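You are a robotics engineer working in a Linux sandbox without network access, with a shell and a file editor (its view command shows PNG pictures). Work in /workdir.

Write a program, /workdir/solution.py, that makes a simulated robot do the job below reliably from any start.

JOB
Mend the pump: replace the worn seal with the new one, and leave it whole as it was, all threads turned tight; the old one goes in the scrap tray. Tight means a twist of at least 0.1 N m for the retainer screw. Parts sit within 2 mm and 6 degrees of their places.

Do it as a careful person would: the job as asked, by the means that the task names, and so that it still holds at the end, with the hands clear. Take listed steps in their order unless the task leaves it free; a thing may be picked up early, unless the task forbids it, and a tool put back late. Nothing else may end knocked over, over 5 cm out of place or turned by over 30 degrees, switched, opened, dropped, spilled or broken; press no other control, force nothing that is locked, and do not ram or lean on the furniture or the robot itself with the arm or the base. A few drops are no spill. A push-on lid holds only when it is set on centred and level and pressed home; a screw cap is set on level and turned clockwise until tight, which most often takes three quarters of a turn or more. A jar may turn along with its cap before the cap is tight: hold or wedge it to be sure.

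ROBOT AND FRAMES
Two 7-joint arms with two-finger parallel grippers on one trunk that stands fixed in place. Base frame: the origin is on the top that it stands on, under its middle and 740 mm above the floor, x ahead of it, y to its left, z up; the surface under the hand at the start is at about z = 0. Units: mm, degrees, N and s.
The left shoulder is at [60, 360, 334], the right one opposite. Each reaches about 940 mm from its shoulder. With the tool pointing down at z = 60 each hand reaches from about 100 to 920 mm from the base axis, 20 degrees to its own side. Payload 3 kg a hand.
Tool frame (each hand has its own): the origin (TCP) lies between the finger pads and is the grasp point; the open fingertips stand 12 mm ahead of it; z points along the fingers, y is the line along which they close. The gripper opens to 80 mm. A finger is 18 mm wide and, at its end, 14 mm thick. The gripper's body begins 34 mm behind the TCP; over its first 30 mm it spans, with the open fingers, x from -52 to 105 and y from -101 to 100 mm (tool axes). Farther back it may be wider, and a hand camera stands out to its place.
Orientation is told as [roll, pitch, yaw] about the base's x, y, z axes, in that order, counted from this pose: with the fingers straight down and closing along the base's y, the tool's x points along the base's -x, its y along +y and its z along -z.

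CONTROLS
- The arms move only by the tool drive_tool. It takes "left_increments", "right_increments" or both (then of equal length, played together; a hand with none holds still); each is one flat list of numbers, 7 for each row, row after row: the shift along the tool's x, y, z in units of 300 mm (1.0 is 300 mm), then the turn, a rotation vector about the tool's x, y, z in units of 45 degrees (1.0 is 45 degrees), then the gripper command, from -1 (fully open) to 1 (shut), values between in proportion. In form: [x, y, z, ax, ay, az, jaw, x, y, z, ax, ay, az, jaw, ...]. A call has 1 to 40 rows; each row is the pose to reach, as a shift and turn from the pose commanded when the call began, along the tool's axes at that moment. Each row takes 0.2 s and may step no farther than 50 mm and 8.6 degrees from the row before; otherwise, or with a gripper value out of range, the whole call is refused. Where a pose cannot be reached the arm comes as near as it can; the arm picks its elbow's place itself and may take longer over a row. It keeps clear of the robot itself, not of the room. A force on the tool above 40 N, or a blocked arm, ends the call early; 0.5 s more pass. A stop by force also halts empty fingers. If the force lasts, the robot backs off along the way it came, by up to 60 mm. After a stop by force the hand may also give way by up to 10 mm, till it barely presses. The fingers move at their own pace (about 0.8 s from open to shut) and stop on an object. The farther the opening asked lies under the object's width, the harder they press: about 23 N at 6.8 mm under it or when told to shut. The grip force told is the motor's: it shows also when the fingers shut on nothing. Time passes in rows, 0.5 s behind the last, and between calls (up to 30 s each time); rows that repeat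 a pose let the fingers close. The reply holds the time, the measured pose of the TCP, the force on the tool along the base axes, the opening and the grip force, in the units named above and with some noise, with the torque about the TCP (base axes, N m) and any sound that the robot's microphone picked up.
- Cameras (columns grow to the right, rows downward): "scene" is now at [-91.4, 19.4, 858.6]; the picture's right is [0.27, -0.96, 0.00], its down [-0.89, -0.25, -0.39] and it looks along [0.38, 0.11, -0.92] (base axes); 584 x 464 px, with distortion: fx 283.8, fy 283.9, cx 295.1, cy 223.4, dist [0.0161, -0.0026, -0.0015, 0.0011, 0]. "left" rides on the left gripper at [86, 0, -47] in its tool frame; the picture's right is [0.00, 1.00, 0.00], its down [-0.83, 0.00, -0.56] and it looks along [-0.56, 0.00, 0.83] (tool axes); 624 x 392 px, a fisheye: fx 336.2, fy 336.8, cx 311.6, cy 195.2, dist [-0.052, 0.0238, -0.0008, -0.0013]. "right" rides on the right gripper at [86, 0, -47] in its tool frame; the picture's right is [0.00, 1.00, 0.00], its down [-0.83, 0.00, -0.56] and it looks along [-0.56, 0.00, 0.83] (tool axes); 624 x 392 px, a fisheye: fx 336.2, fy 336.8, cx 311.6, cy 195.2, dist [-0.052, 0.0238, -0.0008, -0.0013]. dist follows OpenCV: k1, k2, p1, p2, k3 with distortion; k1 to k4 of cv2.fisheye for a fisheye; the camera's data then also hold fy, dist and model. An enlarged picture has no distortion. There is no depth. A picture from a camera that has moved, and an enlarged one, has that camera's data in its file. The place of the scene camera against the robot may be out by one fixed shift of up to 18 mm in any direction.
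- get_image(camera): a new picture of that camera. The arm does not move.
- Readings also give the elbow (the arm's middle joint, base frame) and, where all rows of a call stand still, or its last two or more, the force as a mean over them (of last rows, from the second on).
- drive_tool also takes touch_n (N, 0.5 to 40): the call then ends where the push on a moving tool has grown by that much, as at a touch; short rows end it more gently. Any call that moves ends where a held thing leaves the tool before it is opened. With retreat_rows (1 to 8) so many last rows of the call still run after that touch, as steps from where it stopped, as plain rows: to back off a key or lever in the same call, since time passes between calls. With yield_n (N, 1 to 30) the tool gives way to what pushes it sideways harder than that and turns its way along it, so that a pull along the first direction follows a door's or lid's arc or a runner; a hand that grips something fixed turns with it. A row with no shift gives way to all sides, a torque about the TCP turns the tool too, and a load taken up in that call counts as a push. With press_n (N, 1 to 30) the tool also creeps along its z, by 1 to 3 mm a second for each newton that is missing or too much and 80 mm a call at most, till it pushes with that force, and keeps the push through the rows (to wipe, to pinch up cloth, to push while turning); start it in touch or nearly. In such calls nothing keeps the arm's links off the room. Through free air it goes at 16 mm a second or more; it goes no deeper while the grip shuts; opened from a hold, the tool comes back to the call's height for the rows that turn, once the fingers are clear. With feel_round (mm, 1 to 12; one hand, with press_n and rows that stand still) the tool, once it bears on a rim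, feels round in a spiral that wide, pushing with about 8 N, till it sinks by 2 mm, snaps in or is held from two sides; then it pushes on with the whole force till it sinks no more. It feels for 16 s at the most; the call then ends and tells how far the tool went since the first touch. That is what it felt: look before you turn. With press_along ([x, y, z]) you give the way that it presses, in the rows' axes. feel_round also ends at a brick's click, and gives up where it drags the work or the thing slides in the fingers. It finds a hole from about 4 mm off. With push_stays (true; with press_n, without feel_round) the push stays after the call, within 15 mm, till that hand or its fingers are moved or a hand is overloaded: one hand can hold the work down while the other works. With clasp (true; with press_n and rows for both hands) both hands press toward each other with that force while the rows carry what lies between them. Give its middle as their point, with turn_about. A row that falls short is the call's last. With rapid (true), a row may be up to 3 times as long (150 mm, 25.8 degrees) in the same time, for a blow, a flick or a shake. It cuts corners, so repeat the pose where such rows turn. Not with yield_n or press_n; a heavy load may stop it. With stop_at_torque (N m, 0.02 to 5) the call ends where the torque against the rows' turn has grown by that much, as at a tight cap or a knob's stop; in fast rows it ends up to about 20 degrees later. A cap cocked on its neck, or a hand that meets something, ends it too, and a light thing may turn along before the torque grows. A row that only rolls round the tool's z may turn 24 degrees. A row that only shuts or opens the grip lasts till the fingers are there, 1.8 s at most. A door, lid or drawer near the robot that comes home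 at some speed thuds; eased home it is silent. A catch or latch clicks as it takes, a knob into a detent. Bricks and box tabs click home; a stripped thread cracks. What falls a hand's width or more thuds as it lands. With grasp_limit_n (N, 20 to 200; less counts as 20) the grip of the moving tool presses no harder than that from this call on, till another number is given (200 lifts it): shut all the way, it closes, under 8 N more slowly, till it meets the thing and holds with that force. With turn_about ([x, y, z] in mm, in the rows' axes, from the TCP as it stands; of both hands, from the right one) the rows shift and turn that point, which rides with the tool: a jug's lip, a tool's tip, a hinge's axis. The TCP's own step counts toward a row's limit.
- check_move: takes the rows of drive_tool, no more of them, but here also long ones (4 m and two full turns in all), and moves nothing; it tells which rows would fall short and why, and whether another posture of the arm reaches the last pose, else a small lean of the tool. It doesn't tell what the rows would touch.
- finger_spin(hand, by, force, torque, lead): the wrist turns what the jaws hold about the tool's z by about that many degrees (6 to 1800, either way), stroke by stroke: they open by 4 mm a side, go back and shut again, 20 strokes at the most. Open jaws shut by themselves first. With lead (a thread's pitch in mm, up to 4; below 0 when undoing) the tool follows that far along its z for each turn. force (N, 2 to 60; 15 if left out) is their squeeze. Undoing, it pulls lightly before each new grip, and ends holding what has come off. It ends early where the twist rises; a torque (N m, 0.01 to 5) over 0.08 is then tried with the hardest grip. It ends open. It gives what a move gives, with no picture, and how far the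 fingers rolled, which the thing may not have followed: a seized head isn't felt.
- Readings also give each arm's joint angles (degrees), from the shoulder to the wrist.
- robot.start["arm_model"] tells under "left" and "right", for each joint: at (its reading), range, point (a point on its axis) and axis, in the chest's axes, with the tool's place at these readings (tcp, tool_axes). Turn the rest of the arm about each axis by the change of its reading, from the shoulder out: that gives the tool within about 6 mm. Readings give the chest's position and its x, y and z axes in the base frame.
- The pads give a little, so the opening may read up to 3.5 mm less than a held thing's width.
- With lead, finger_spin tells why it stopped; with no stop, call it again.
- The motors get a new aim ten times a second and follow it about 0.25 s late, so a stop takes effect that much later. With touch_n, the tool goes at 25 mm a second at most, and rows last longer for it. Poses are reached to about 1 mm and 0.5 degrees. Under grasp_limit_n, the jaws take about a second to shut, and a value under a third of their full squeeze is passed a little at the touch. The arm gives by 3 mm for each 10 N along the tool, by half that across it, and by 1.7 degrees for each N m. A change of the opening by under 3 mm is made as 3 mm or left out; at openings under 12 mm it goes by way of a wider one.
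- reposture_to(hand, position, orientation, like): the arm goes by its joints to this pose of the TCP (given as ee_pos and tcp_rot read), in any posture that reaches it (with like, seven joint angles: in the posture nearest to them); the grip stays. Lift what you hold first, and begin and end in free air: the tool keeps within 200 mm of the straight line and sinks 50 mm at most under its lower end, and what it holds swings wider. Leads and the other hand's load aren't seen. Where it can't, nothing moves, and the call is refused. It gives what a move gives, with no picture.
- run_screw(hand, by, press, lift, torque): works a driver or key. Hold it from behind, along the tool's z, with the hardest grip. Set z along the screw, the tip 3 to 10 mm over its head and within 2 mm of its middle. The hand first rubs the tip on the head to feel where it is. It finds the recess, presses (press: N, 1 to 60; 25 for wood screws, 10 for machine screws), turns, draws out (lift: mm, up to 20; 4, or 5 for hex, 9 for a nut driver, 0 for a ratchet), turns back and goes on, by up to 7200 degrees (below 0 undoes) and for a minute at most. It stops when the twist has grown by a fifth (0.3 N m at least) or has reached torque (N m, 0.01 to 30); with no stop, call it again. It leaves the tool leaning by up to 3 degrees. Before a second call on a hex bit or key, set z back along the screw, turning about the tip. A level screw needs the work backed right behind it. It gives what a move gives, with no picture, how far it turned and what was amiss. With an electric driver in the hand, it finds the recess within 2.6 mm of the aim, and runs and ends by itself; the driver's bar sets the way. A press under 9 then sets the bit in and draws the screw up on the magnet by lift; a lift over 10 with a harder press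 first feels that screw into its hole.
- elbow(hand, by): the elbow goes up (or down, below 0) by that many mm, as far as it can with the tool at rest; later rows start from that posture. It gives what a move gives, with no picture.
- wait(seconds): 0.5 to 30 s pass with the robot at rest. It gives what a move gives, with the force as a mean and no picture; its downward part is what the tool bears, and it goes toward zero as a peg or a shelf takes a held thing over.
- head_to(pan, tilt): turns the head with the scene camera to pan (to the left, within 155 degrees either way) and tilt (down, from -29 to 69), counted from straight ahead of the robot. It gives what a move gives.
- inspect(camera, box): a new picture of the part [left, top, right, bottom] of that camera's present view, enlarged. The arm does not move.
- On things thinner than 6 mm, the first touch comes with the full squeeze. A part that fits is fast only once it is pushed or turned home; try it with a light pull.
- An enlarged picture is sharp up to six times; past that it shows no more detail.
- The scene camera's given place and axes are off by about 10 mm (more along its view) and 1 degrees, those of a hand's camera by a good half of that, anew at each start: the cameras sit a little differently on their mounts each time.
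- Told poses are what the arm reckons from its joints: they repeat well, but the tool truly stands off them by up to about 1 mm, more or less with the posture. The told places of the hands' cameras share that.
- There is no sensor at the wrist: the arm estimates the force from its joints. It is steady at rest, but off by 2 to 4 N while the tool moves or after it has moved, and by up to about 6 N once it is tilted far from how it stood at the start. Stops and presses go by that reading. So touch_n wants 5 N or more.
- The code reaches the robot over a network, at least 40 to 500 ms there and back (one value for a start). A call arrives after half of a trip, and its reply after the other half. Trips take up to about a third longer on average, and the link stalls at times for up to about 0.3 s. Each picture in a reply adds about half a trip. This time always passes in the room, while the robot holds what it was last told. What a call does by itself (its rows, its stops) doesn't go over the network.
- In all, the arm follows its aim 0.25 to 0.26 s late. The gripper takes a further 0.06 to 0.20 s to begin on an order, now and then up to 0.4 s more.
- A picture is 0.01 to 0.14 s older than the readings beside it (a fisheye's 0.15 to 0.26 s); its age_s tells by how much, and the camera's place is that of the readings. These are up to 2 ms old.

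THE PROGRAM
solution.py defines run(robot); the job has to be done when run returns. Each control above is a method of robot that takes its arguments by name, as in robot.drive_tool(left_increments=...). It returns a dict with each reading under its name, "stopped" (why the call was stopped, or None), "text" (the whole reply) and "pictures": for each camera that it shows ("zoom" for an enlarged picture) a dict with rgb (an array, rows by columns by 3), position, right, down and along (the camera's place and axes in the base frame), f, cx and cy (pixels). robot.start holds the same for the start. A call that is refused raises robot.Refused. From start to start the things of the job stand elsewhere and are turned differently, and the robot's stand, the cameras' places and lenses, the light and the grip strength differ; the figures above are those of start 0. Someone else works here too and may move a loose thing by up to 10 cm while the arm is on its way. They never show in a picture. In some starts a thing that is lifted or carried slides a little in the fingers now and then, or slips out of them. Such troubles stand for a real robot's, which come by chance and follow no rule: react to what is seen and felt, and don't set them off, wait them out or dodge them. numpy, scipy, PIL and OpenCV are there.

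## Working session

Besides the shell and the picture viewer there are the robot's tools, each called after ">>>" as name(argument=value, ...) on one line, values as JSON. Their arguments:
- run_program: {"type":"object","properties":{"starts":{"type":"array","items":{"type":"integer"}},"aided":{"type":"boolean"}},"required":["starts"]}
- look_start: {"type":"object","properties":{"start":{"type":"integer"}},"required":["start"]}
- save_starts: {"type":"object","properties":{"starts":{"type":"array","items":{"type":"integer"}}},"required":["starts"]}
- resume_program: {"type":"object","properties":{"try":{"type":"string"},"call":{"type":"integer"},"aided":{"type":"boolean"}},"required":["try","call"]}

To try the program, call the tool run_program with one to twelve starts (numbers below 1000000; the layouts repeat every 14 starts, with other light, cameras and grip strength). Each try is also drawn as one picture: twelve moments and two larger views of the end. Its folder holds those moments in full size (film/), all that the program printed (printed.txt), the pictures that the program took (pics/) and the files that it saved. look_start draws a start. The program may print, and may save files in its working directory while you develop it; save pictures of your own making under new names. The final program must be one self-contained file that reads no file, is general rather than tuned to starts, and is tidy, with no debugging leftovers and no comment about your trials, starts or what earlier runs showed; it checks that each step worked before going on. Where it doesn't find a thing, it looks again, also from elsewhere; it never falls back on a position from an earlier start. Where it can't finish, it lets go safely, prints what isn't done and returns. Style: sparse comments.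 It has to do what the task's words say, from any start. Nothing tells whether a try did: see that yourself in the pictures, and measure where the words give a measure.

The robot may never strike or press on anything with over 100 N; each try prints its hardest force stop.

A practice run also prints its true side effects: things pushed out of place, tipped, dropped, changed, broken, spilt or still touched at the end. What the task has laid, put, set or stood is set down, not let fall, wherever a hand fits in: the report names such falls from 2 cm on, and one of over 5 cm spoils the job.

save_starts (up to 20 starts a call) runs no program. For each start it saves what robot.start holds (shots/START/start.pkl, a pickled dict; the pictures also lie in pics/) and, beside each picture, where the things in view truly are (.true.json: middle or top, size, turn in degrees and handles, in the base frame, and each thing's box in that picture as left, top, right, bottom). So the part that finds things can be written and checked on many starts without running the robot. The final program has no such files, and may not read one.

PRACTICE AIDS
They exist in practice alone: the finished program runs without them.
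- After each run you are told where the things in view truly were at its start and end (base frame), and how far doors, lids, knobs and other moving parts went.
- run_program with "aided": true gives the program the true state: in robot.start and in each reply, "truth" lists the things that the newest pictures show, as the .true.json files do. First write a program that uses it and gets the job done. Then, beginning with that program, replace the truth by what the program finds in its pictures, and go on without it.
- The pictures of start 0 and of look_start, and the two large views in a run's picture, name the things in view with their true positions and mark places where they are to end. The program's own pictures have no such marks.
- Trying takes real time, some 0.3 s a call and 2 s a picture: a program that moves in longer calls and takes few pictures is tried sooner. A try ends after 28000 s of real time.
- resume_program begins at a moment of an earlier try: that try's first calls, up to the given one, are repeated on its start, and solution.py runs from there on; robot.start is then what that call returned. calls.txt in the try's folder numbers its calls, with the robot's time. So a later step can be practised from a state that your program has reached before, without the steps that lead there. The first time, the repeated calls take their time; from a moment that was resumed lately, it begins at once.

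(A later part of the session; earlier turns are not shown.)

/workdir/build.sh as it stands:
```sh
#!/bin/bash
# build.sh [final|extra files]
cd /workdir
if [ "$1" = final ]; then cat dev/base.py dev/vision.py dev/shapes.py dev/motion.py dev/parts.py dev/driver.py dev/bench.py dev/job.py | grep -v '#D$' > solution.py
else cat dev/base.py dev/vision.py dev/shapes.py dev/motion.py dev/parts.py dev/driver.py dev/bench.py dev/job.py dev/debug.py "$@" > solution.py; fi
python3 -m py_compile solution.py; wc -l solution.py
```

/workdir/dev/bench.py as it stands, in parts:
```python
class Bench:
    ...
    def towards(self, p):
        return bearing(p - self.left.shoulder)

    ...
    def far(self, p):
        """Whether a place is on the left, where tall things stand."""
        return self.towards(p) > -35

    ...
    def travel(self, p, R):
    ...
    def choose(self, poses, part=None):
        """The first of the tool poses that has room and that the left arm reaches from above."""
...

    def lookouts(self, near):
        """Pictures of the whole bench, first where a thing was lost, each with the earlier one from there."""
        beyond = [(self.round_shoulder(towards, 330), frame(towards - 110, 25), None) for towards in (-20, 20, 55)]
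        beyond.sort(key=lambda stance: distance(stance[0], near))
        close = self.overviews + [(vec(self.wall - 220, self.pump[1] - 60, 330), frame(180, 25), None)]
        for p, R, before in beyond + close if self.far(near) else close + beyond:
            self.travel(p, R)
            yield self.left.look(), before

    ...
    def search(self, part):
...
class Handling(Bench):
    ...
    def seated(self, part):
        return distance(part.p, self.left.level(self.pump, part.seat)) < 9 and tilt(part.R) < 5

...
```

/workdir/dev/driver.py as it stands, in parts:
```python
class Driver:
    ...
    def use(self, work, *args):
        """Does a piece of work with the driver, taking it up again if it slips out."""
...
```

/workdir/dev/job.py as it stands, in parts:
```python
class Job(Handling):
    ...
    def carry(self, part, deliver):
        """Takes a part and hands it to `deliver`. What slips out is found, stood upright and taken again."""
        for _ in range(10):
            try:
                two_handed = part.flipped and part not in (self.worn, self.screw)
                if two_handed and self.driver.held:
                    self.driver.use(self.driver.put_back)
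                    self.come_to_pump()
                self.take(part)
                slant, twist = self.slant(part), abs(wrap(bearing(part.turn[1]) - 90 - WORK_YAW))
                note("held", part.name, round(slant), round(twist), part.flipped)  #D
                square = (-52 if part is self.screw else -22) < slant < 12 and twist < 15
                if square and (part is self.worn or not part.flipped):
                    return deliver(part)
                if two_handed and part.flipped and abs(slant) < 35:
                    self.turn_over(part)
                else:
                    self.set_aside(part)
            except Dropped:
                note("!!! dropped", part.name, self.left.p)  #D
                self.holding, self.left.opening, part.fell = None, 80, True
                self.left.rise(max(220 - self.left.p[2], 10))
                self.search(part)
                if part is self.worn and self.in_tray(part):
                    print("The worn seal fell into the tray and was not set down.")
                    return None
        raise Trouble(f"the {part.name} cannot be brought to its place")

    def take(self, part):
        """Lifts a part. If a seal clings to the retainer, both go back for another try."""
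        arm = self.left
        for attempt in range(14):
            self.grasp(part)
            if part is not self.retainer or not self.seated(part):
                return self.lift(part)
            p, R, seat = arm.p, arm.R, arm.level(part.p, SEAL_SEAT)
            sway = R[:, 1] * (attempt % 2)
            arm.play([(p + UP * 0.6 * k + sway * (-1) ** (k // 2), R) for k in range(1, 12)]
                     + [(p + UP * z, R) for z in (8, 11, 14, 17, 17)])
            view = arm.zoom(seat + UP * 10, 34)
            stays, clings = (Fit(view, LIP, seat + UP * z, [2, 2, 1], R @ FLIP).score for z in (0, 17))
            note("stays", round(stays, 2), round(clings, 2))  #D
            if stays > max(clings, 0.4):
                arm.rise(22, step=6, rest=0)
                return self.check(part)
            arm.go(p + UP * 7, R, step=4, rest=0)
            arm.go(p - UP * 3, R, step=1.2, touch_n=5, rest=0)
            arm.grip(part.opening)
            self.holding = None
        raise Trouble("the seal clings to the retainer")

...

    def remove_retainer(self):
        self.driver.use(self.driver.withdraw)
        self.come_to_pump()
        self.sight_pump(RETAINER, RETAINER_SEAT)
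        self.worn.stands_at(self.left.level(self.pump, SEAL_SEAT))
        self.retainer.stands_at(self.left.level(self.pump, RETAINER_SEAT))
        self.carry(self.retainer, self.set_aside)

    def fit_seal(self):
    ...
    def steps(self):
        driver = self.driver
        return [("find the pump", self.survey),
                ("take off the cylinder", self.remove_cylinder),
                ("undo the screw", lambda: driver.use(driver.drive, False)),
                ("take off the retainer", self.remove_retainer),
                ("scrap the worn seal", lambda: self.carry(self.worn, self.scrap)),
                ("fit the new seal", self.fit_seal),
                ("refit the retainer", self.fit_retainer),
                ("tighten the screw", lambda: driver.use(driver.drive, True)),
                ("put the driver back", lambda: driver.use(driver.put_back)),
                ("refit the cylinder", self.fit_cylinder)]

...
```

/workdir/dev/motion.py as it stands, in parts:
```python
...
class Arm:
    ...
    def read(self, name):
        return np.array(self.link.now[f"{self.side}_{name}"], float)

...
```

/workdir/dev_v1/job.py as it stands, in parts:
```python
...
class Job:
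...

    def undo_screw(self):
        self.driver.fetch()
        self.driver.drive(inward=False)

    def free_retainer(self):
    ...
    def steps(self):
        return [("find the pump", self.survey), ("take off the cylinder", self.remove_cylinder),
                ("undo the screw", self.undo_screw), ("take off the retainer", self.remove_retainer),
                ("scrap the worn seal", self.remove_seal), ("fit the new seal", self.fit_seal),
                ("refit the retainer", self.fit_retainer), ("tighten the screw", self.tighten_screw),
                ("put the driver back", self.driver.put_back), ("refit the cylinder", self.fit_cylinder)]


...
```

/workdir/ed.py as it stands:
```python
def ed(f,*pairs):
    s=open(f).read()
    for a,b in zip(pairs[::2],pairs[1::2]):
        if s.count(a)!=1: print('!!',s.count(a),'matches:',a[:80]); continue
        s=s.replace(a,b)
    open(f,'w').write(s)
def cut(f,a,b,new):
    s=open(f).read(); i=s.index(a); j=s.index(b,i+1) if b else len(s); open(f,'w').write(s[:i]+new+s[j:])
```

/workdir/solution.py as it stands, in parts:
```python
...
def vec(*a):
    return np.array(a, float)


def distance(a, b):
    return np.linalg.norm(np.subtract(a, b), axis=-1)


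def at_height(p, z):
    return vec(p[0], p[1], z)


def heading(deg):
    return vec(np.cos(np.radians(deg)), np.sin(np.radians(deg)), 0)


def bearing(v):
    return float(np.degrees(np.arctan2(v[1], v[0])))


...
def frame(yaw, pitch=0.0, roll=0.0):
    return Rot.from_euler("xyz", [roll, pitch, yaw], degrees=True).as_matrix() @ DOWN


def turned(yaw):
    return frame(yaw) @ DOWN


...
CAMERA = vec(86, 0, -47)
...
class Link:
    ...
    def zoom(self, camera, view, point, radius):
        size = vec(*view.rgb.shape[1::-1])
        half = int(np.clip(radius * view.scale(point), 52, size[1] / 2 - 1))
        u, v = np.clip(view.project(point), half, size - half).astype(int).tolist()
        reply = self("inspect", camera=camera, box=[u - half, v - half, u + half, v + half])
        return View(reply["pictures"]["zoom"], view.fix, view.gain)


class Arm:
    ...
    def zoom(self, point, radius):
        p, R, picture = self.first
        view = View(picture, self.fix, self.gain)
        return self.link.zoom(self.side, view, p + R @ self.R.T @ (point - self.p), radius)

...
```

```bash
cd /workdir; grep -A1 -h "^\(17[0-9]\|18[0-3]\|19[7-9]\|20[0-2]\|21[89]\|236\|237\) " runs/067_start8404/log.txt | grep -v "^--\|fit" | sed 's/ Tz [^ ]*//; s/, /,/g; s/ q \[[^]]*\]//; s/electric cross.*//' | cut -c1-250; echo;  grep -A1 -h "^\(12[3-6]\|14[6-9]\|17[0-4]\|24[7-9]\) " runs/067_start8401/log.txt | grep -v "^--\|fit" | sed 's/ Tz [^ ]*//; s/, /,/g; s/ q \[[^]]*\]//; s/electric cross.*//' | cut -c1-200
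```

```text
170 drive l 322.2 [187.9,-40.5,152.3] [0.2,-0.1,120.4] F [-0.5,-0.5,0.2] g 43.9 0.1 {'touch_n': 12}  
171 drive l 323.9 [188.6,-40.0,152.6] [0.1,-0.1,120.5] F [2.9,-0.2,0.1] g 24.8 22.6 {'grasp_limit_n': 25}  
      T: seal retainer ([189.0,-40.0,139.0],-94.0,1)
172 drive l 327.9 [187.7,-40.3,169.4] [0.1,-0.1,120.5] F [-0.5,0.4,-0.1] g 24.8 23.2   
      T: seal retainer ([188.0,-41.0,156.0],-94.0,0); retainer screw ([189.0,-40.0,154.0],-43.0,0); worn seal ([188.0,-41.0,151.0],-94.0,0)
173 inspect left
174 drive l 329.8 [188.9,-40.1,160.2] [0.1,-0.1,120.5] F [0.2,-1.4,0.1] g 24.8 22.2   
      T: seal retainer ([189.0,-40.0,146.0],-94.0,0); retainer screw ([190.0,-40.0,145.0],-43.0,0); worn seal ([189.0,-40.0,142.0],-94.0,0)
175 drive l 331.0 [188.7,-40.3,158.5] [0.1,-0.1,120.5] F [-0.2,1.2,-0.6] g 24.8 22.8 {'touch_n': 5} stopped in row 2 (left hand): the force on the tool changed by as much as was asked; the commanded pose now li 
      T: seal retainer ([189.0,-41.0,145.0],-95.0,0); retainer screw ([190.0,-40.0,143.0],-43.0,0); worn seal ([189.0,-41.0,140.0],-95.0,0)
176 drive l 332.1 [188.7,-40.3,158.4] [0.1,-0.1,120.5] F [-0.2,1.2,-0.1] g 44.9 0.0 {'grasp_limit_n': 200}  
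      T: seal retainer ([190.0,-40.0,139.0],-95.0,0); worn seal ([190.0,-40.0,134.0],-95.0,0)
177 drive l 333.2 [187.7,-40.7,197.6] [0.2,0.0,120.5] F [0.5,0.3,-0.6] g 44.9 0.0   
178 inspect left
179 drive l 335.0 [188.8,-39.6,186.5] [-0.2,0.0,120.1] F [-0.6,-0.8,0.6] g 44.9 0.1   
180 drive l 337.7 [189.1,-39.7,151.7] [-0.1,0.2,120.5] F [-0.6,-0.2,-0.1] g 44.9 0.0 {'touch_n': 12}  
181 drive l 339.5 [189.1,-39.7,151.6] [-0.1,0.2,120.5] F [-0.1,-0.2,0.0] g 25.2 22.0 {'grasp_limit_n': 25}  
      T: seal retainer ([189.0,-40.0,139.0],-95.0,0); worn seal ([189.0,-40.0,134.0],-95.0,0)
182 drive l 343.4 [189.1,-39.7,168.9] [0.0,0.4,120.5] F [-1.4,0.6,-0.1] g 9.9 0.0  stopped in row 16 (left hand): the held thing left the tool; the commanded pose is now the measured one 
      T: seal retainer ([190.0,-40.0,139.0],-104.0,0); retainer screw ([189.0,-40.0,143.0],-51.0,0); worn seal ([190.0,-40.0,134.0],-104.0,0)
183 drive l 344.9 [189.1,-39.9,220.1] [-0.1,0.2,120.5] F [-0.5,-0.4,-0.7] g 79.6 0.1   
   >>183 !!! search retainer
197 inspect left
198 drive l 376.2 [189.2,-40.9,187.7] [0.0,-0.4,120.1] F [-0.3,-0.3,-0.2] g 45.6 0.1   
199 drive l 379.0 [188.8,-41.1,152.6] [0.1,0.0,120.7] F [-1.4,0.0,0.8] g 45.6 0.0 {'touch_n': 12}  
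200 drive l 380.9 [189.0,-41.0,152.6] [0.1,0.0,120.7] F [-1.4,0.1,0.7] g 24.5 23.0 {'grasp_limit_n': 25}  
      T: seal retainer ([189.0,-41.0,139.0],-104.0,0); worn seal ([189.0,-41.0,134.0],-104.0,0)
201 drive l 384.9 [188.9,-41.1,170.4] [0.2,0.3,120.6] F [-1.0,-0.4,-1.1] g 7.1 0.2  stopped in row 16 (left hand): the held thing left the tool; the commanded pose is now the measured one 
      T: seal retainer ([190.0,-40.0,139.0],-103.0,0); retainer screw ([190.0,-40.0,143.0],-52.0,0); worn seal ([190.0,-40.0,134.0],-103.0,0)
202 drive l 386.4 [188.8,-40.8,220.1] [0.1,0.2,120.6] F [0.2,1.5,-1.4] g 79.9 0.1   
   >>202 !!! search retainer
218 drive l 419.2 [189.2,-40.1,152.8] [0.1,0.2,120.0] F [-1.4,-1.3,-0.2] g 24.5 22.3 {'grasp_limit_n': 25}  
      T: seal retainer ([189.0,-40.0,139.0],-104.0,0); worn seal ([190.0,-40.0,134.0],-104.0,0)
219 drive l 423.3 [189.2,-39.7,170.1] [0.1,0.0,120.3] F [-0.2,-0.1,-0.6] g 0.0 5.6  stopped in row 16 (left hand): the held thing left the tool; the commanded pose is now the measured one 
      T: seal retainer ([189.0,-40.0,139.0],-106.0,0)
236 drive l 457.6 [188.5,-40.3,153.5] [0.2,-0.2,120.4] F [0.7,-0.3,0.1] g 24.5 22.4 {'grasp_limit_n': 25}  
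      T: seal retainer ([189.0,-41.0,139.0],-104.0,1); worn seal ([189.0,-40.0,134.0],-101.0,0)
237 drive l 461.3 [189.0,-40.7,171.3] [0.2,-0.2,120.4] F [0.2,-0.6,0.4] g 12.6 0.1  stopped in row 16 (left hand): the held thing left the tool; the commanded pose is now the measured one 
      T: seal retainer ([190.0,-40.0,139.0],-105.0,0)

123 drive l 248.3 [435.6,56.6,28.1] [-0.1,0.0,162.8] F [-0.5,0.1,2.2] g 56.8 40.2 {'grasp_limit_n': 200}  
124 drive l 250.5 [435.6,56.6,37.9] [-0.2,0.0,162.9] F [0.9,-0.4,-2.6] g 56.8 40.2   
      T: finned cylinde ([434.0,57.0,34.0],73.0,180)
125 drive l 253.6 [435.5,56.6,104.6] [-0.2,0.0,162.9] F [0.4,-0.5,-2.5] g 56.8 40.5   
      T: finned cylinde ([434.0,57.0,101.0],73.0,180)
126 drive l 255.6 [360.9,-5.4,265.7] [0.1,0.1,150.9] F [0.7,0.2,-0.9] g 0.0 30.2  stopped in row 6 (left hand): the held thing left the tool; the commanded pose is now the measured one ['heard: thud']
      T: finned cylinde ([394.0,26.0,24.0],69.0,180)
146 drive l 295.6 [398.2,24.6,27.5] [0.0,-15.1,158.7] F [-0.2,-0.9,0.4] g 56.5 40.2 {'grasp_limit_n': 200}  
      T: finned cylinde ([394.0,27.0,24.0],69.0,180)
147 drive l 297.7 [398.1,25.0,37.3] [0.0,-15.1,158.7] F [0.3,-0.8,-3.0] g 56.5 40.4   
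      T: finned cylinde ([394.0,27.0,34.0],69.0,180)
148 drive l 300.9 [397.8,24.5,104.8] [0.0,-15.1,158.7] F [0.3,0.6,-2.8] g 56.5 40.2   
      T: finned cylinde ([393.0,27.0,101.0],69.0,180)
149 drive l 303.0 [323.8,-37.1,294.0] [-0.2,-15.1,147.0] F [0.8,0.4,-2.3] g 0.0 30.5  stopped in row 7 (left hand): the held thing left the tool; the commanded pose is now the measured one ['heard: th
      T: finned cylinde ([371.0,-31.0,33.0],53.0,113)
170 drive l 343.8 [374.2,-35.8,39.3] [1.1,-43.7,141.7] F [-0.5,0.7,-0.9] g 56.5 40.3 {'grasp_limit_n': 200}  
171 drive l 345.9 [373.8,-35.9,49.2] [1.1,-43.6,141.7] F [0.4,2.1,-3.2] g 56.5 39.6   
      T: finned cylinde ([370.0,-33.0,43.0],53.0,113)
172 drive l 349.0 [374.7,-35.3,116.1] [1.1,-43.6,141.7] F [-0.4,1.4,-2.5] g 56.5 39.6   
      T: finned cylinde ([371.0,-32.0,110.0],53.0,113)
173 drive l 351.2 [318.9,-40.7,300.5] [0.8,-43.7,136.7] F [0.7,3.0,-2.9] g 56.5 40.1   
      T: finned cylinde ([316.0,-37.0,294.0],48.0,113)
174 drive l 356.7 [436.0,141.0,438.0] [-4.7,5.3,-57.8] F [0.8,-0.2,-1.0] g 42.7 0.2  stopped in row 23 (left hand): the held thing left the tool; the commanded pose is now the measured one ['heard: th
      T: finned cylinde ([442.0,88.0,33.0],-148.0,113)
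247 drive l 530.4 [430.1,-170.2,32.1] [0.1,-0.3,-117.2] F [0.1,0.0,-0.1] g 56.8 39.9 {'grasp_limit_n': 200}  
248 drive l 532.5 [429.9,-170.2,41.7] [0.0,-0.3,-117.2] F [1.1,0.3,-0.6] g 56.8 39.9   
      T: finned cylinde ([430.0,-171.0,34.0],33.0,0)
249 drive l 534.7 [430.0,-170.7,85.2] [0.1,-0.4,-117.1] F [0.6,-0.5,-0.3] g 29.7 0.0  stopped in row 8 (left hand): the held thing left the tool; the commanded pose is now the measured one 
      T: finned cylinde ([430.0,-171.0,24.0],33.0,0)
```

```bash
cd /workdir; grep -n "    def " dev/driver.py | tr '\n' ' '; echo; python3 - <<'E'
import re
s=open('dev/driver.py').read()
for n in ('use','drive','withdraw','ready','approach','set_way','sight_head'):
    m=re.search(r'    def %s\(.*?(?=\n    def |\Z)'%n,s,re.S)
    if m: print(m.group(0))
E
```

```text
8:    def __init__(self, job): 13:    def upright(yaw): 17:    def plumb(self, R): 21:    def check(self): 25:    def stand_by(self, yaw): 28:    def go_to_block(self): 32:    def leave_block(self, R): 37:    def withdraw(self): 42:    def find(self): 51:    def grip(self, top, R): 62:    def take_from_block(self): 82:    def find_fallen(self, near): 92:    def pick_up(self, middle, tipwards): 111:    def green_end(self): 121:    def hand_over(self): 143:    def fetch(self): 164:    def use(self, work, *args): 177:    def measure(self): 195:    def set_way(self, inward): 204:    def push_bar(self, sign, force): 224:    def find_head(self, height): 237:    def run_on(self, head, inward): 260:    def drive(self, inward): 273:    def find_hole(self): 283:    def put_back(self): 
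    def use(self, work, *args):
        """Does a piece of work with the driver, taking it up again if it slips out."""
        self.job.stand_back()
        for _ in range(8):
            try:
                if not self.held:
                    self.fetch()
                return work(*args)
            except Dropped:
                note("!!! dropped driver", self.right.p)  #D
                self.held, self.fell, self.right.opening = False, True, 80
        raise Trouble("the driver does not stay in the hand")

    def drive(self, inward):
        before, after = (SCREW_LOOSE, SCREW_TIGHT) if inward else (SCREW_TIGHT, SCREW_LOOSE)
        for nudge in (0, 0), (0, 0), (0, 2), (0, -2), (1.5, 0), (-1.5, 0), (0, 4), (0, -4):
            self.set_way(inward)
            head, seen = self.find_head(before)
            if abs(seen - after) < 2:
                head, _ = self.find_head(after)
            clicked = self.run_on(head + [*nudge, 0], inward)
            _, seen = self.find_head(after)
            if clicked == inward and abs(seen - after) < 3:
                return
        raise Trouble("the screw does not go " + ("tight" if inward else "loose"))

    def withdraw(self):
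        if distance(self.right.p[:2], self.hole[:2]) < 170:
            self.leave_block(self.right.R)
        self.right.swing(HOLDING if self.held else AWAY)

    def set_way(self, inward):
        for attempt in range(4):
            self.right.swing(self.stand_by(90))
            self.measure()
            if self.inward == inward:
                return
            self.push_bar(1 if inward else -1, 12 + 3 * attempt)
        raise Trouble("the driver's bar does not shift")
```

```bash
cd /workdir; python3 - <<'E'
from ed import *
ed('dev/job.py','''    def remove_retainer(self):
        self.driver.use(self.driver.withdraw)
''','''    def undo_screw(self):
        self.driver.use(self.driver.drive, False)
        self.driver.use(self.driver.withdraw)
''','''        self.carry(self.retainer, self.set_aside)
''','','''("undo the screw", lambda: driver.use(driver.drive, False)),''','''("undo the screw", self.undo_screw),''',
'''("take off the retainer", self.remove_retainer),''','''("take off the retainer", lambda: self.carry(self.retainer, self.set_aside)),''',
'''        for _ in range(10):
            try:''','''        for attempt in range(14):
            try:''','''                    return None
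''','''                    return None
                if part is self.retainer and deliver == self.set_aside and attempt % 2 and self.seated(part):
                    self.undo_screw()  # It may have caught its thread again.
''')
E
sed -n '1,62p;143,163p;177,194p;224,259p' dev/driver.py; grep ">>" runs/067_start8404/log.txt | grep "tip\|cross\|head\|screw" | cut -c1-140
```

```text
class Driver:
    """The electric driver, worked by the right hand; the left one pushes its bar."""

    name, opening = "driver", 62

    def __init__(self, job):
        self.job, self.link, self.left, self.right = job, job.link, job.left, job.right
        self.held, self.fell, self.hole = False, False, np.full(3, np.inf)

    @staticmethod
    def upright(yaw):
        """The hand leans on the upright driver, so that its camera sees the bit past the bar."""
        return frame(yaw, -6)

    def plumb(self, R):
        """The nearest axes of the hand with which the bit points straight down."""
        return Rot.from_rotvec(np.cross(UP, R @ self.tip) / self.reach).as_matrix() @ R

    def check(self):
        if not self.right.holds(42):
            raise Dropped("the driver left the hand")

    def stand_by(self, yaw):
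        return self.job.pump + [220, -20, 440], self.upright(yaw)

    def go_to_block(self):
        self.job.park()
        self.right.swing(self.stand_by(140))

    def leave_block(self, R):
        self.right.go(self.hole + [15, -80, 240], R)
        self.right.straighten()
        self.right.follow([(self.hole + [20, -160, 380], R), self.stand_by(140)])

    def withdraw(self):
        if distance(self.right.p[:2], self.hole[:2]) < 170:
            self.leave_block(self.right.R)
        self.right.swing(HOLDING if self.held else AWAY)

    def find(self):
        for y in (200, 320, 80):
            self.right.go(vec(250, y, 350), frame(180))
            cross = find_cross(self.right.look(), self.right.level(vec(230, y + 100), DRIVER_TOP), 250)
            cross = cross and find_cross(self.right.zoom(cross[0], 40), cross[0], 30)
            if cross:
                return cross
        raise Trouble("the driver is not to be found")

    def grip(self, top, R):
        arm = self.right
        arm.go(top + UP * 18, R, rest=0)
        arm.go(top - UP * 28, R, step=5, touch_n=15)
        arm.grip(0)
        self.held, self.reach = arm.holds(42) and arm.p[2] < top[2] - 20, 220 + arm.p[2] - top[2]
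        if not self.held:
            arm.grip(self.opening)
            arm.go(top + UP * 45, R, step=15)
        return self.held

    def take_from_block(self):
    def fetch(self):
        job, arm, handle = self.job, self.left, None
        if self.fell:
            lost = self.right.p if arm.p[2] > 300 else arm.p
            self.withdraw()
            job.come_to_pump()
            handle = self.find_fallen(lost)
        if not handle:
            return self.take_from_block()
        middle, tipwards, side = handle
        good, along = self.pick_up(middle, tipwards)
        x, _, z = tipwards @ arm.R
        if not (good and self.hand_over()):
            # Propped on its bar, the driver lies on an edge; it is then rolled to bring its pad up.
            roll, aside = (0, -10) if arm.holds(42) else (18 * side, 20)
            R = frame(0, 0, roll) @ DOWN @ frame(180 * (x > 0), np.degrees(np.arctan(z / x)))
            self.withdraw()
            arm.rise(max(300 - arm.p[2], 10), step=15)
            job.put_down(arm, job.pump + [178 + along, aside, 0], R)
            raise Dropped("the driver is laid in the open for a better grip")

    def measure(self):
        """Finds the bit's tip in the hand and the way that the bar is set, against the bare bench."""
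        arm = self.right
        self.check()
        p, R, depth = arm.p, arm.R @ self.upright(0).T @ DOWN, self.reach - 98
        view = arm.zoom(p + R @ [0, 0, self.reach - 25], 50)
        rgb, grid = view.plan(p + R @ [20, 0, depth], 22, 0.1, R)
        bars = [blob for blob in blobs(tinted(rgb, *GREEN), grid, 5) if blob.width > 3 and blob.length > 7]
        if not bars:
            raise Trouble("the driver's bar is not to be seen")
        bar = (max(bars, key=lambda blob: len(blob.points)).points - p) @ R
        end = bar[:, 0].max()
        self.inward = np.ptp(bar[:, 0]) < 12.5
        lean = vec(end - (20.1 if self.inward else 30.1), 0.65 * bar[bar[:, 0] > end - 4, 1].mean(), depth) / depth
        bit = Fit(view, BIT, p + R @ lean * self.reach, [4.5, 2.5], R @ FLIP)
        self.tip = (bit.p - p if bit.score > 0.35 else R @ lean * self.reach) @ arm.R
        note("tip", (lean * self.reach).round(1), ((bit.p - p) @ R).round(1), round(bit.score, 2), np.ptp(bar[:, 0]).round(1), true_tip(arm, R))  #D

    def find_head(self, height):
        """The screw's head if it stands at this height, and the height that it seems to have."""
        arm, pump = self.right, self.job.pump
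        arm.go(at_height(pump, self.reach + 190), self.upright(90))
        view = arm.zoom(arm.level(pump, 145), 32)
        retainer = Fit(view, RETAINER, arm.level(pump, RETAINER_SEAT), [8, 8])
        head = Fit(view, HEAD, arm.level(retainer.p, height), [5, 5])
        if min(retainer.score, head.score) < 0.3:
            raise Trouble("the screw is not to be seen")
        seen = meeting((view.eye, head.p), (retainer.p, retainer.p + UP))[2] - arm.table
        note("head", (head.p - pump).round(1), seen.round(1))  #D
        return head.p, seen

    def run_on(self, head, inward):
        """Presses the bit on the screw till it goes no farther; tells whether the clutch slipped."""
        arm, R = self.right, self.plumb(self.upright(90))
        p, clicked = head - R @ self.tip, False
        arm.go(p + UP * 16, R, step=10, rest=0)
        if not arm.go(p + UP * 4, R, step=3, touch_n=7, rest=0):
            arm.go(p - UP * 14, R, step=1, touch_n=6, rest=0)
        zs = [round(arm.p[2] - p[2], 1)]  #D
        if arm.p[2] - p[2] > 2.5:
            self.reach += arm.p[2] - p[2] + 1
        for k in range(7):
            z = arm.p[2]
            arm.press(14, 2)
            clicked |= self.link.heard("click")
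            zs.append((round(arm.p[2] - p[2], 1), arm.read("ft_torque")[2], int(clicked)))  #D
            if k > 0 and abs(arm.p[2] - z) < 0.4:
                break
        note("screw", *zs, round(arm.p[2] - arm.table - self.reach + 2.7, 1), (arm.p - p)[:2].round(1))  #D
        arm.go(arm.p + UP * 2, turned(3 if inward else 0) @ arm.R, step=1, rest=0)
        arm.rise(10, step=2, rest=0)
        arm.rise(20, step=8, rest=0)
        return clicked

   >>93 cross [209.9 389.4 225.9] 0.9
   >>103 tip [  0.2   1.1 192.4] [ -0.3   0.4 192.4] 0.84 20.3 [ -2.3  -0.  192. ]
   >>105 head [ -0.   -1.2 149.9] 150.1
   >>111 screw -2.7 (0.1, -0.06, 0) (2.9, -0.19, 0) (2.9, -0.2, 0) 155.6 [-0.2  0.7]
   >>116 head [ -0.1  -1.  155.9] 155.9
   >>370 tip [  1.4   0.4 192.4] [  1.    0.2 192.4] 0.82 20.3 [ -1.4  -0.7 192. ]
```

```bash
cd /workdir; python3 mkres.py 067_start8404 'd.held=True; d.reach=192.4; d.hole=vec(210,389,70); job.retainer.stands_at(job.left.level(job.pump,RETAINER_SEAT)); job.worn.stands_at(job.left.level(job.pump,SEAL_SEAT)); job.carry(job.retainer,job.set_aside); print("ok")'; ./build.sh dev/res.py
```

```text
1782 solution.py
```

>>> resume_program(try="067_start8404", call=193, aided=true)

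```text
start 8404: the program ran to its end; ended at 518 s after 77 calls; force stops 0; side effects: rs block power is still touched; picture: runs/068_start8404/film.png
truly, at the start (base frame, mm): new seal middle [250.0, -260.0, 20.0], turned -90.0 degrees; finned cylinder middle [190.0, -40.0, 134.0], turned -90.0 degrees; scrap tray top [250.0, 600.0, 4.0], turned -180.0 degrees; cup seal leaflet middle [514.0, 377.0, 133.0], turned -100.0 degrees; electric cross screwdriver middle [211.0, 390.0, 159.0], turned -90.0 degrees; way bar (green end pushed in: it drives in; red: o middle [216.0, 390.0, 108.0], slid to -5.0 (shut -5.0, open 5.0)
truly, at the end (base frame, mm): new seal middle [250.0, -260.0, 20.0], turned -90.0 degrees; seal retainer middle [340.0, -61.0, 8.0], turned -106.0 degrees; finned cylinder middle [430.0, -171.0, 24.0], turned -90.0 degrees; retainer screw middle [340.0, -60.0, 13.0], turned 104.0 degrees; worn seal middle [189.0, -40.0, 134.0], turned -106.0 degrees; scrap tray top [250.0, 600.0, 4.0], turned -180.0 degrees; electric cross screwdriver middle [557.0, -272.0, 342.0], turned 125.0 degrees; way bar (green end pushed in: it drives in; red: o middle [549.0, -277.0, 292.0], slid to -5.0 (shut -5.0, open 5.0); electric cross screwdriver shaft middle [548.0, -278.0, 238.0], turned to 9221.3 degrees (shut 0.0, open 360.0); returned twin pump middle [181.0, 20.0, 120.0], turned -90.0 degrees; cross screwdriver middle [150.0, -240.0, 15.0], turned -97.0 degrees
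truly, parts that move: way bar (green end pushed in: it drives in; red: o slides from -5 (shut) to 5 (open) mm: -5 at the start, -5 to -5 on the way, -5 at the end; electric cross screwdriver shaft turns from 0 (shut) to 360 (open) degrees: -0 at the start, -0 to 9221.3 on the way, 9221.3 at the end
ok
```

```bash
cd /workdir; grep -h ">>" runs/068_start8404/log.txt | grep -v chosen | sed 's/  */ /g' | cut -c1-130
```

```text
 >>8 !!! dropped retainer [189.2 -40.3 169.3]
 >>9 !!! search retainer
 >>17 place [189. -30. 129.] [9.3]
 >>18 !!! found retainer [189.7 -40.5 139.3] 3 0.81 ([190.0, -41.0, 139.0], 0)
 >>26 !!! dropped retainer [189. -41.1 170.1]
 >>27 !!! search retainer
 >>35 place [189. -30. 129.] [9.0]
 >>36 !!! found retainer [189.6 -40.3 139.5] 3 0.8 ([190.0, -40.0, 139.0], 0)
 >>41 tip [ 0.8 0.6 192.4] [ 0.5 0.3 192.4] 0.82 20.4 [ -1.7 -0.6 192.2]
 >>43 head [ 0.1 1.5 149.9] 157.2
 >>45 head [ -0.2 -1.3 155.9] 157.1
 >>50 screw -2.0 (-2.5, -0.24, 0) (-2.5, -0.23, 0) 156.2 [0.1 0.1]
 >>55 head [ -0.4 -0.8 155.9] 158.3
 >>62 sight [ -0.8 -0.2 131.1]
 >>69 stays 0.86 0.27
 >>70 held retainer 0 0 False
 >>74 down retainer -0.0 [ 0. 0. 120.]
```

```bash
cd /workdir; grep -n "job\.[a-z_]*(" dev/driver.py | cut -c1-170; sed -n '82,110p' dev/driver.py; grep -n "look_down" dev/{driver,bench,job}.py
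```

```text
29:        self.job.park()
83:        for view, _ in self.job.lookouts(near):
86:                aside = (self.job.worn.rest - handle[0]) * 0.25 * (not self.job.far(handle[0]))
87:                handle = find_handle(self.job.look_down(handle[0], aside, 130), handle[0], 130)
100:        p, R = job.choose(grips, self)
101:        job.travel(p + UP * 120, R)
125:        self.job.stand_back()
140:        self.job.stand_back()
148:            job.come_to_pump()
161:            job.put_down(arm, job.pump + [178 + along, aside, 0], R)
166:        self.job.stand_back()
209:        self.job.stand_back()
222:        self.job.stand_back()
    def find_fallen(self, near):
        for view, _ in self.job.lookouts(near):
            handle = find_handle(view, self.left.level(view.eye, 38), 450)
            if handle:
                aside = (self.job.worn.rest - handle[0]) * 0.25 * (not self.job.far(handle[0]))
                handle = find_handle(self.job.look_down(handle[0], aside, 130), handle[0], 130)
            if handle:
                return handle
        return None

    def pick_up(self, middle, tipwards):
        """Lifts the lying driver with the left hand; tells whether it can be handed over, and where it is held."""
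        job, arm = self.job, self.left
        leans = sorted(product((2, 25, -25, 45, -45), (0, 22, -22)), key=lambda lean: abs(lean[0]) + 2 * abs(lean[1]))
        grips = [(arm.level(middle + tipwards * along, 22 + 0.4 * abs(roll)),
                  frame(bearing(tipwards), 0, roll) @ DOWN @ frame(turn, pitch))
                 for (pitch, roll), along, turn in product(leans, (42, 15, -15, -42), (180, 0))]
        arm.opening = self.opening
        p, R = job.choose(grips, self)
        job.travel(p + UP * 120, R)
        arm.go(p, R, step=5, touch_n=14)
        good = R is grips[0][1] and distance(arm.p, p) < 5
        if arm.p[2] < p[2] + 20:
            arm.grip(0, 22)
        if arm.holds(42):
            arm.grip(0)
        arm.go(arm.p + R[:, 2] * 70 / R[2, 2], step=6, rest=3)
        return good and arm.holds(42), (p - middle) @ tipwards

dev/driver.py:87:                handle = find_handle(self.job.look_down(handle[0], aside, 130), handle[0], 130)
dev/bench.py:204:    def look_down(self, near, radius):
dev/bench.py:230:        views = list(self.look_down(near, part.shape.radius + 1.3 * half[0]))
```

```bash
cd /workdir; python3 - <<'E'
from ed import *
s=open('dev/bench.py').read()
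a=s.index('    def look_down('); b=s.index('    def lookouts(')
s=s[:a]+'''    def off_wall(self, p):
        return vec(min(p[0], self.wall - 130), p[1], 0)

    def look_down(self, near, radius, asides, frames=()):
        """An enlarged picture of a place, with the left camera aside from over it by the first offset that works."""
        frames = frames or [frame(self.towards(near) + turn, 25) for turn in (250, 200, 300, 70)]
        poses = [(at_height(self.off_wall(near) + aside - R @ CAMERA, z), R)
                 for aside, R, z in product(asides, frames, (240, 300))]
        self.travel(*self.choose([(p, R) for p, R in poses if p[2] >= 300 or not self.far(p)]))
        return self.left.zoom(near, radius)

    def look_twice(self, near, radius):
        """Pictures of a place from two sides, with the hand turned the same way so that its errors cancel."""
        out = heading(bearing(near - self.pump - [0, np.clip((near - self.pump)[1], 0, 120), 0])) * 40 * (near[2] < 100)
        inward, across = heading(bearing(self.pump + [180, -40, 0] - near)), heading(self.towards(near) + 20) * 110
        first = self.look_down(near, radius, [out + across / 2 + inward * by for by in (0, 45, 90, 135)])
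        asides = [first.eye - self.off_wall(near) + turned(turn) @ across for turn in range(0, 360, 20)]
        asides.sort(key=lambda aside: distance(aside, out))
        return [first, self.look_down(near, radius, asides, [self.left.R])]

'''+s[b:]
open('dev/bench.py','w').write(s)
ed('dev/bench.py','list(self.look_down(near, part.shape.radius + 1.3 * half[0]))','self.look_twice(near, part.shape.radius + 1.3 * half[0])')
ed('dev/driver.py','look_down(handle[0], aside, 130)','look_down(handle[0], 130, [aside])')
E
cat dev/ddrop.py; ./build.sh final; awk 'length>120' solution.py; python3 -m pyflakes solution.py 2>&1 | head
```

```text
# practice harness: lets the driver fall on its usual ways, again and again
HD=dict(left=None,job=None)
_steps=Job.steps
def steps(self):
    r=np.random.default_rng(int(abs(self.link.robot.start["pictures"]["scene"]["position"][0]*1000))+5)
    HD.update(job=self); s=_steps(self); d=self.driver
    def once():
        d.use(lambda: (self.right.swing(d.stand_by(90)), d.measure(), self.right.go(at_height(self.pump, d.reach + 190), d.upright(90))))
        HD["left"]=r.uniform(*RANGE)
        d.use(d.withdraw); HD["left"]=None
        note("!!! OK")
    return s[:2]+[("drop",once)]*4+[s[8]]
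RANGE=(330,440)
Job.steps=steps
_playd=Arm.play
def playd(self,poses,**options):
    if HD["left"] is not None and self.side=="right" and HD["job"].driver.held and not options:
        p=self.p
        for k,(p1,R1) in enumerate(poses):
            HD["left"]-=distance(p,p1); p=p1
            if HD["left"]<0:
                HD["left"]=None; _playd(self,poses[:max(k-2,0)]); self.opening=80
                note("!!! INJECT",p.round()); _playd(self,poses[max(k-2,0):k+2]); self.grip(80)
                raise Dropped("injected")
    return _playd(self,poses,**options)
Arm.play=playd
1686 solution.py
python3.13: No module named pyflakes
```

```bash
cd /workdir; ls; cat build.sh; wc -l solution.py dev/*.py
```

```text
__pycache__
build.sh
cm.py
col.py
dev
dev_v1
dg.sh
ed.py
ev.sh
final_040.py
final_047.py
final_056.py
last.sh
lg.py
mkres.py
mont.py
nt.sh
off.py
offb.py
offc.py
pics
pm.py
recal.py
runs
shots
slides.py
solution.py
start0
t1.py
t2.py
tags.py
#!/bin/bash
# build.sh [final|extra files]
cd /workdir
if [ "$1" = final ]; then cat dev/base.py dev/vision.py dev/shapes.py dev/motion.py dev/parts.py dev/driver.py dev/bench.py dev/job.py | grep -v '#D$' > solution.py
else cat dev/base.py dev/vision.py dev/shapes.py dev/motion.py dev/parts.py dev/driver.py dev/bench.py dev/job.py dev/debug.py "$@" > solution.py; fi
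python3 -m py_compile solution.py; wc -l solution.py
  1686 solution.py
   103 dev/base.py
   454 dev/bench.py
    28 dev/ddrop.py
    54 dev/debug.py
   310 dev/driver.py
    34 dev/drops.py
    25 dev/e1.py
    20 dev/e10.py
    16 dev/e11.py
    18 dev/e2.py
    31 dev/e3.py
    20 dev/e4.py
    16 dev/e5.py
    43 dev/e6.py
     9 dev/e7.py
    21 dev/e8.py
     3 dev/e9.py
    54 dev/exp1.py
    23 dev/exp2.py
    31 dev/h.py
   223 dev/job.py
    98 dev/lib0.py
   215 dev/motion.py
   178 dev/motion_old.py
    23 dev/ndrop.py
    66 dev/parts.py
    18 dev/probe.py
    15 dev/res.py
   114 dev/shapes.py
   153 dev/t1.py
   154 dev/t2.py
    15 dev/tdrop.py
   233 dev/vision.py
   162 dev/x.py
  4666 total
```

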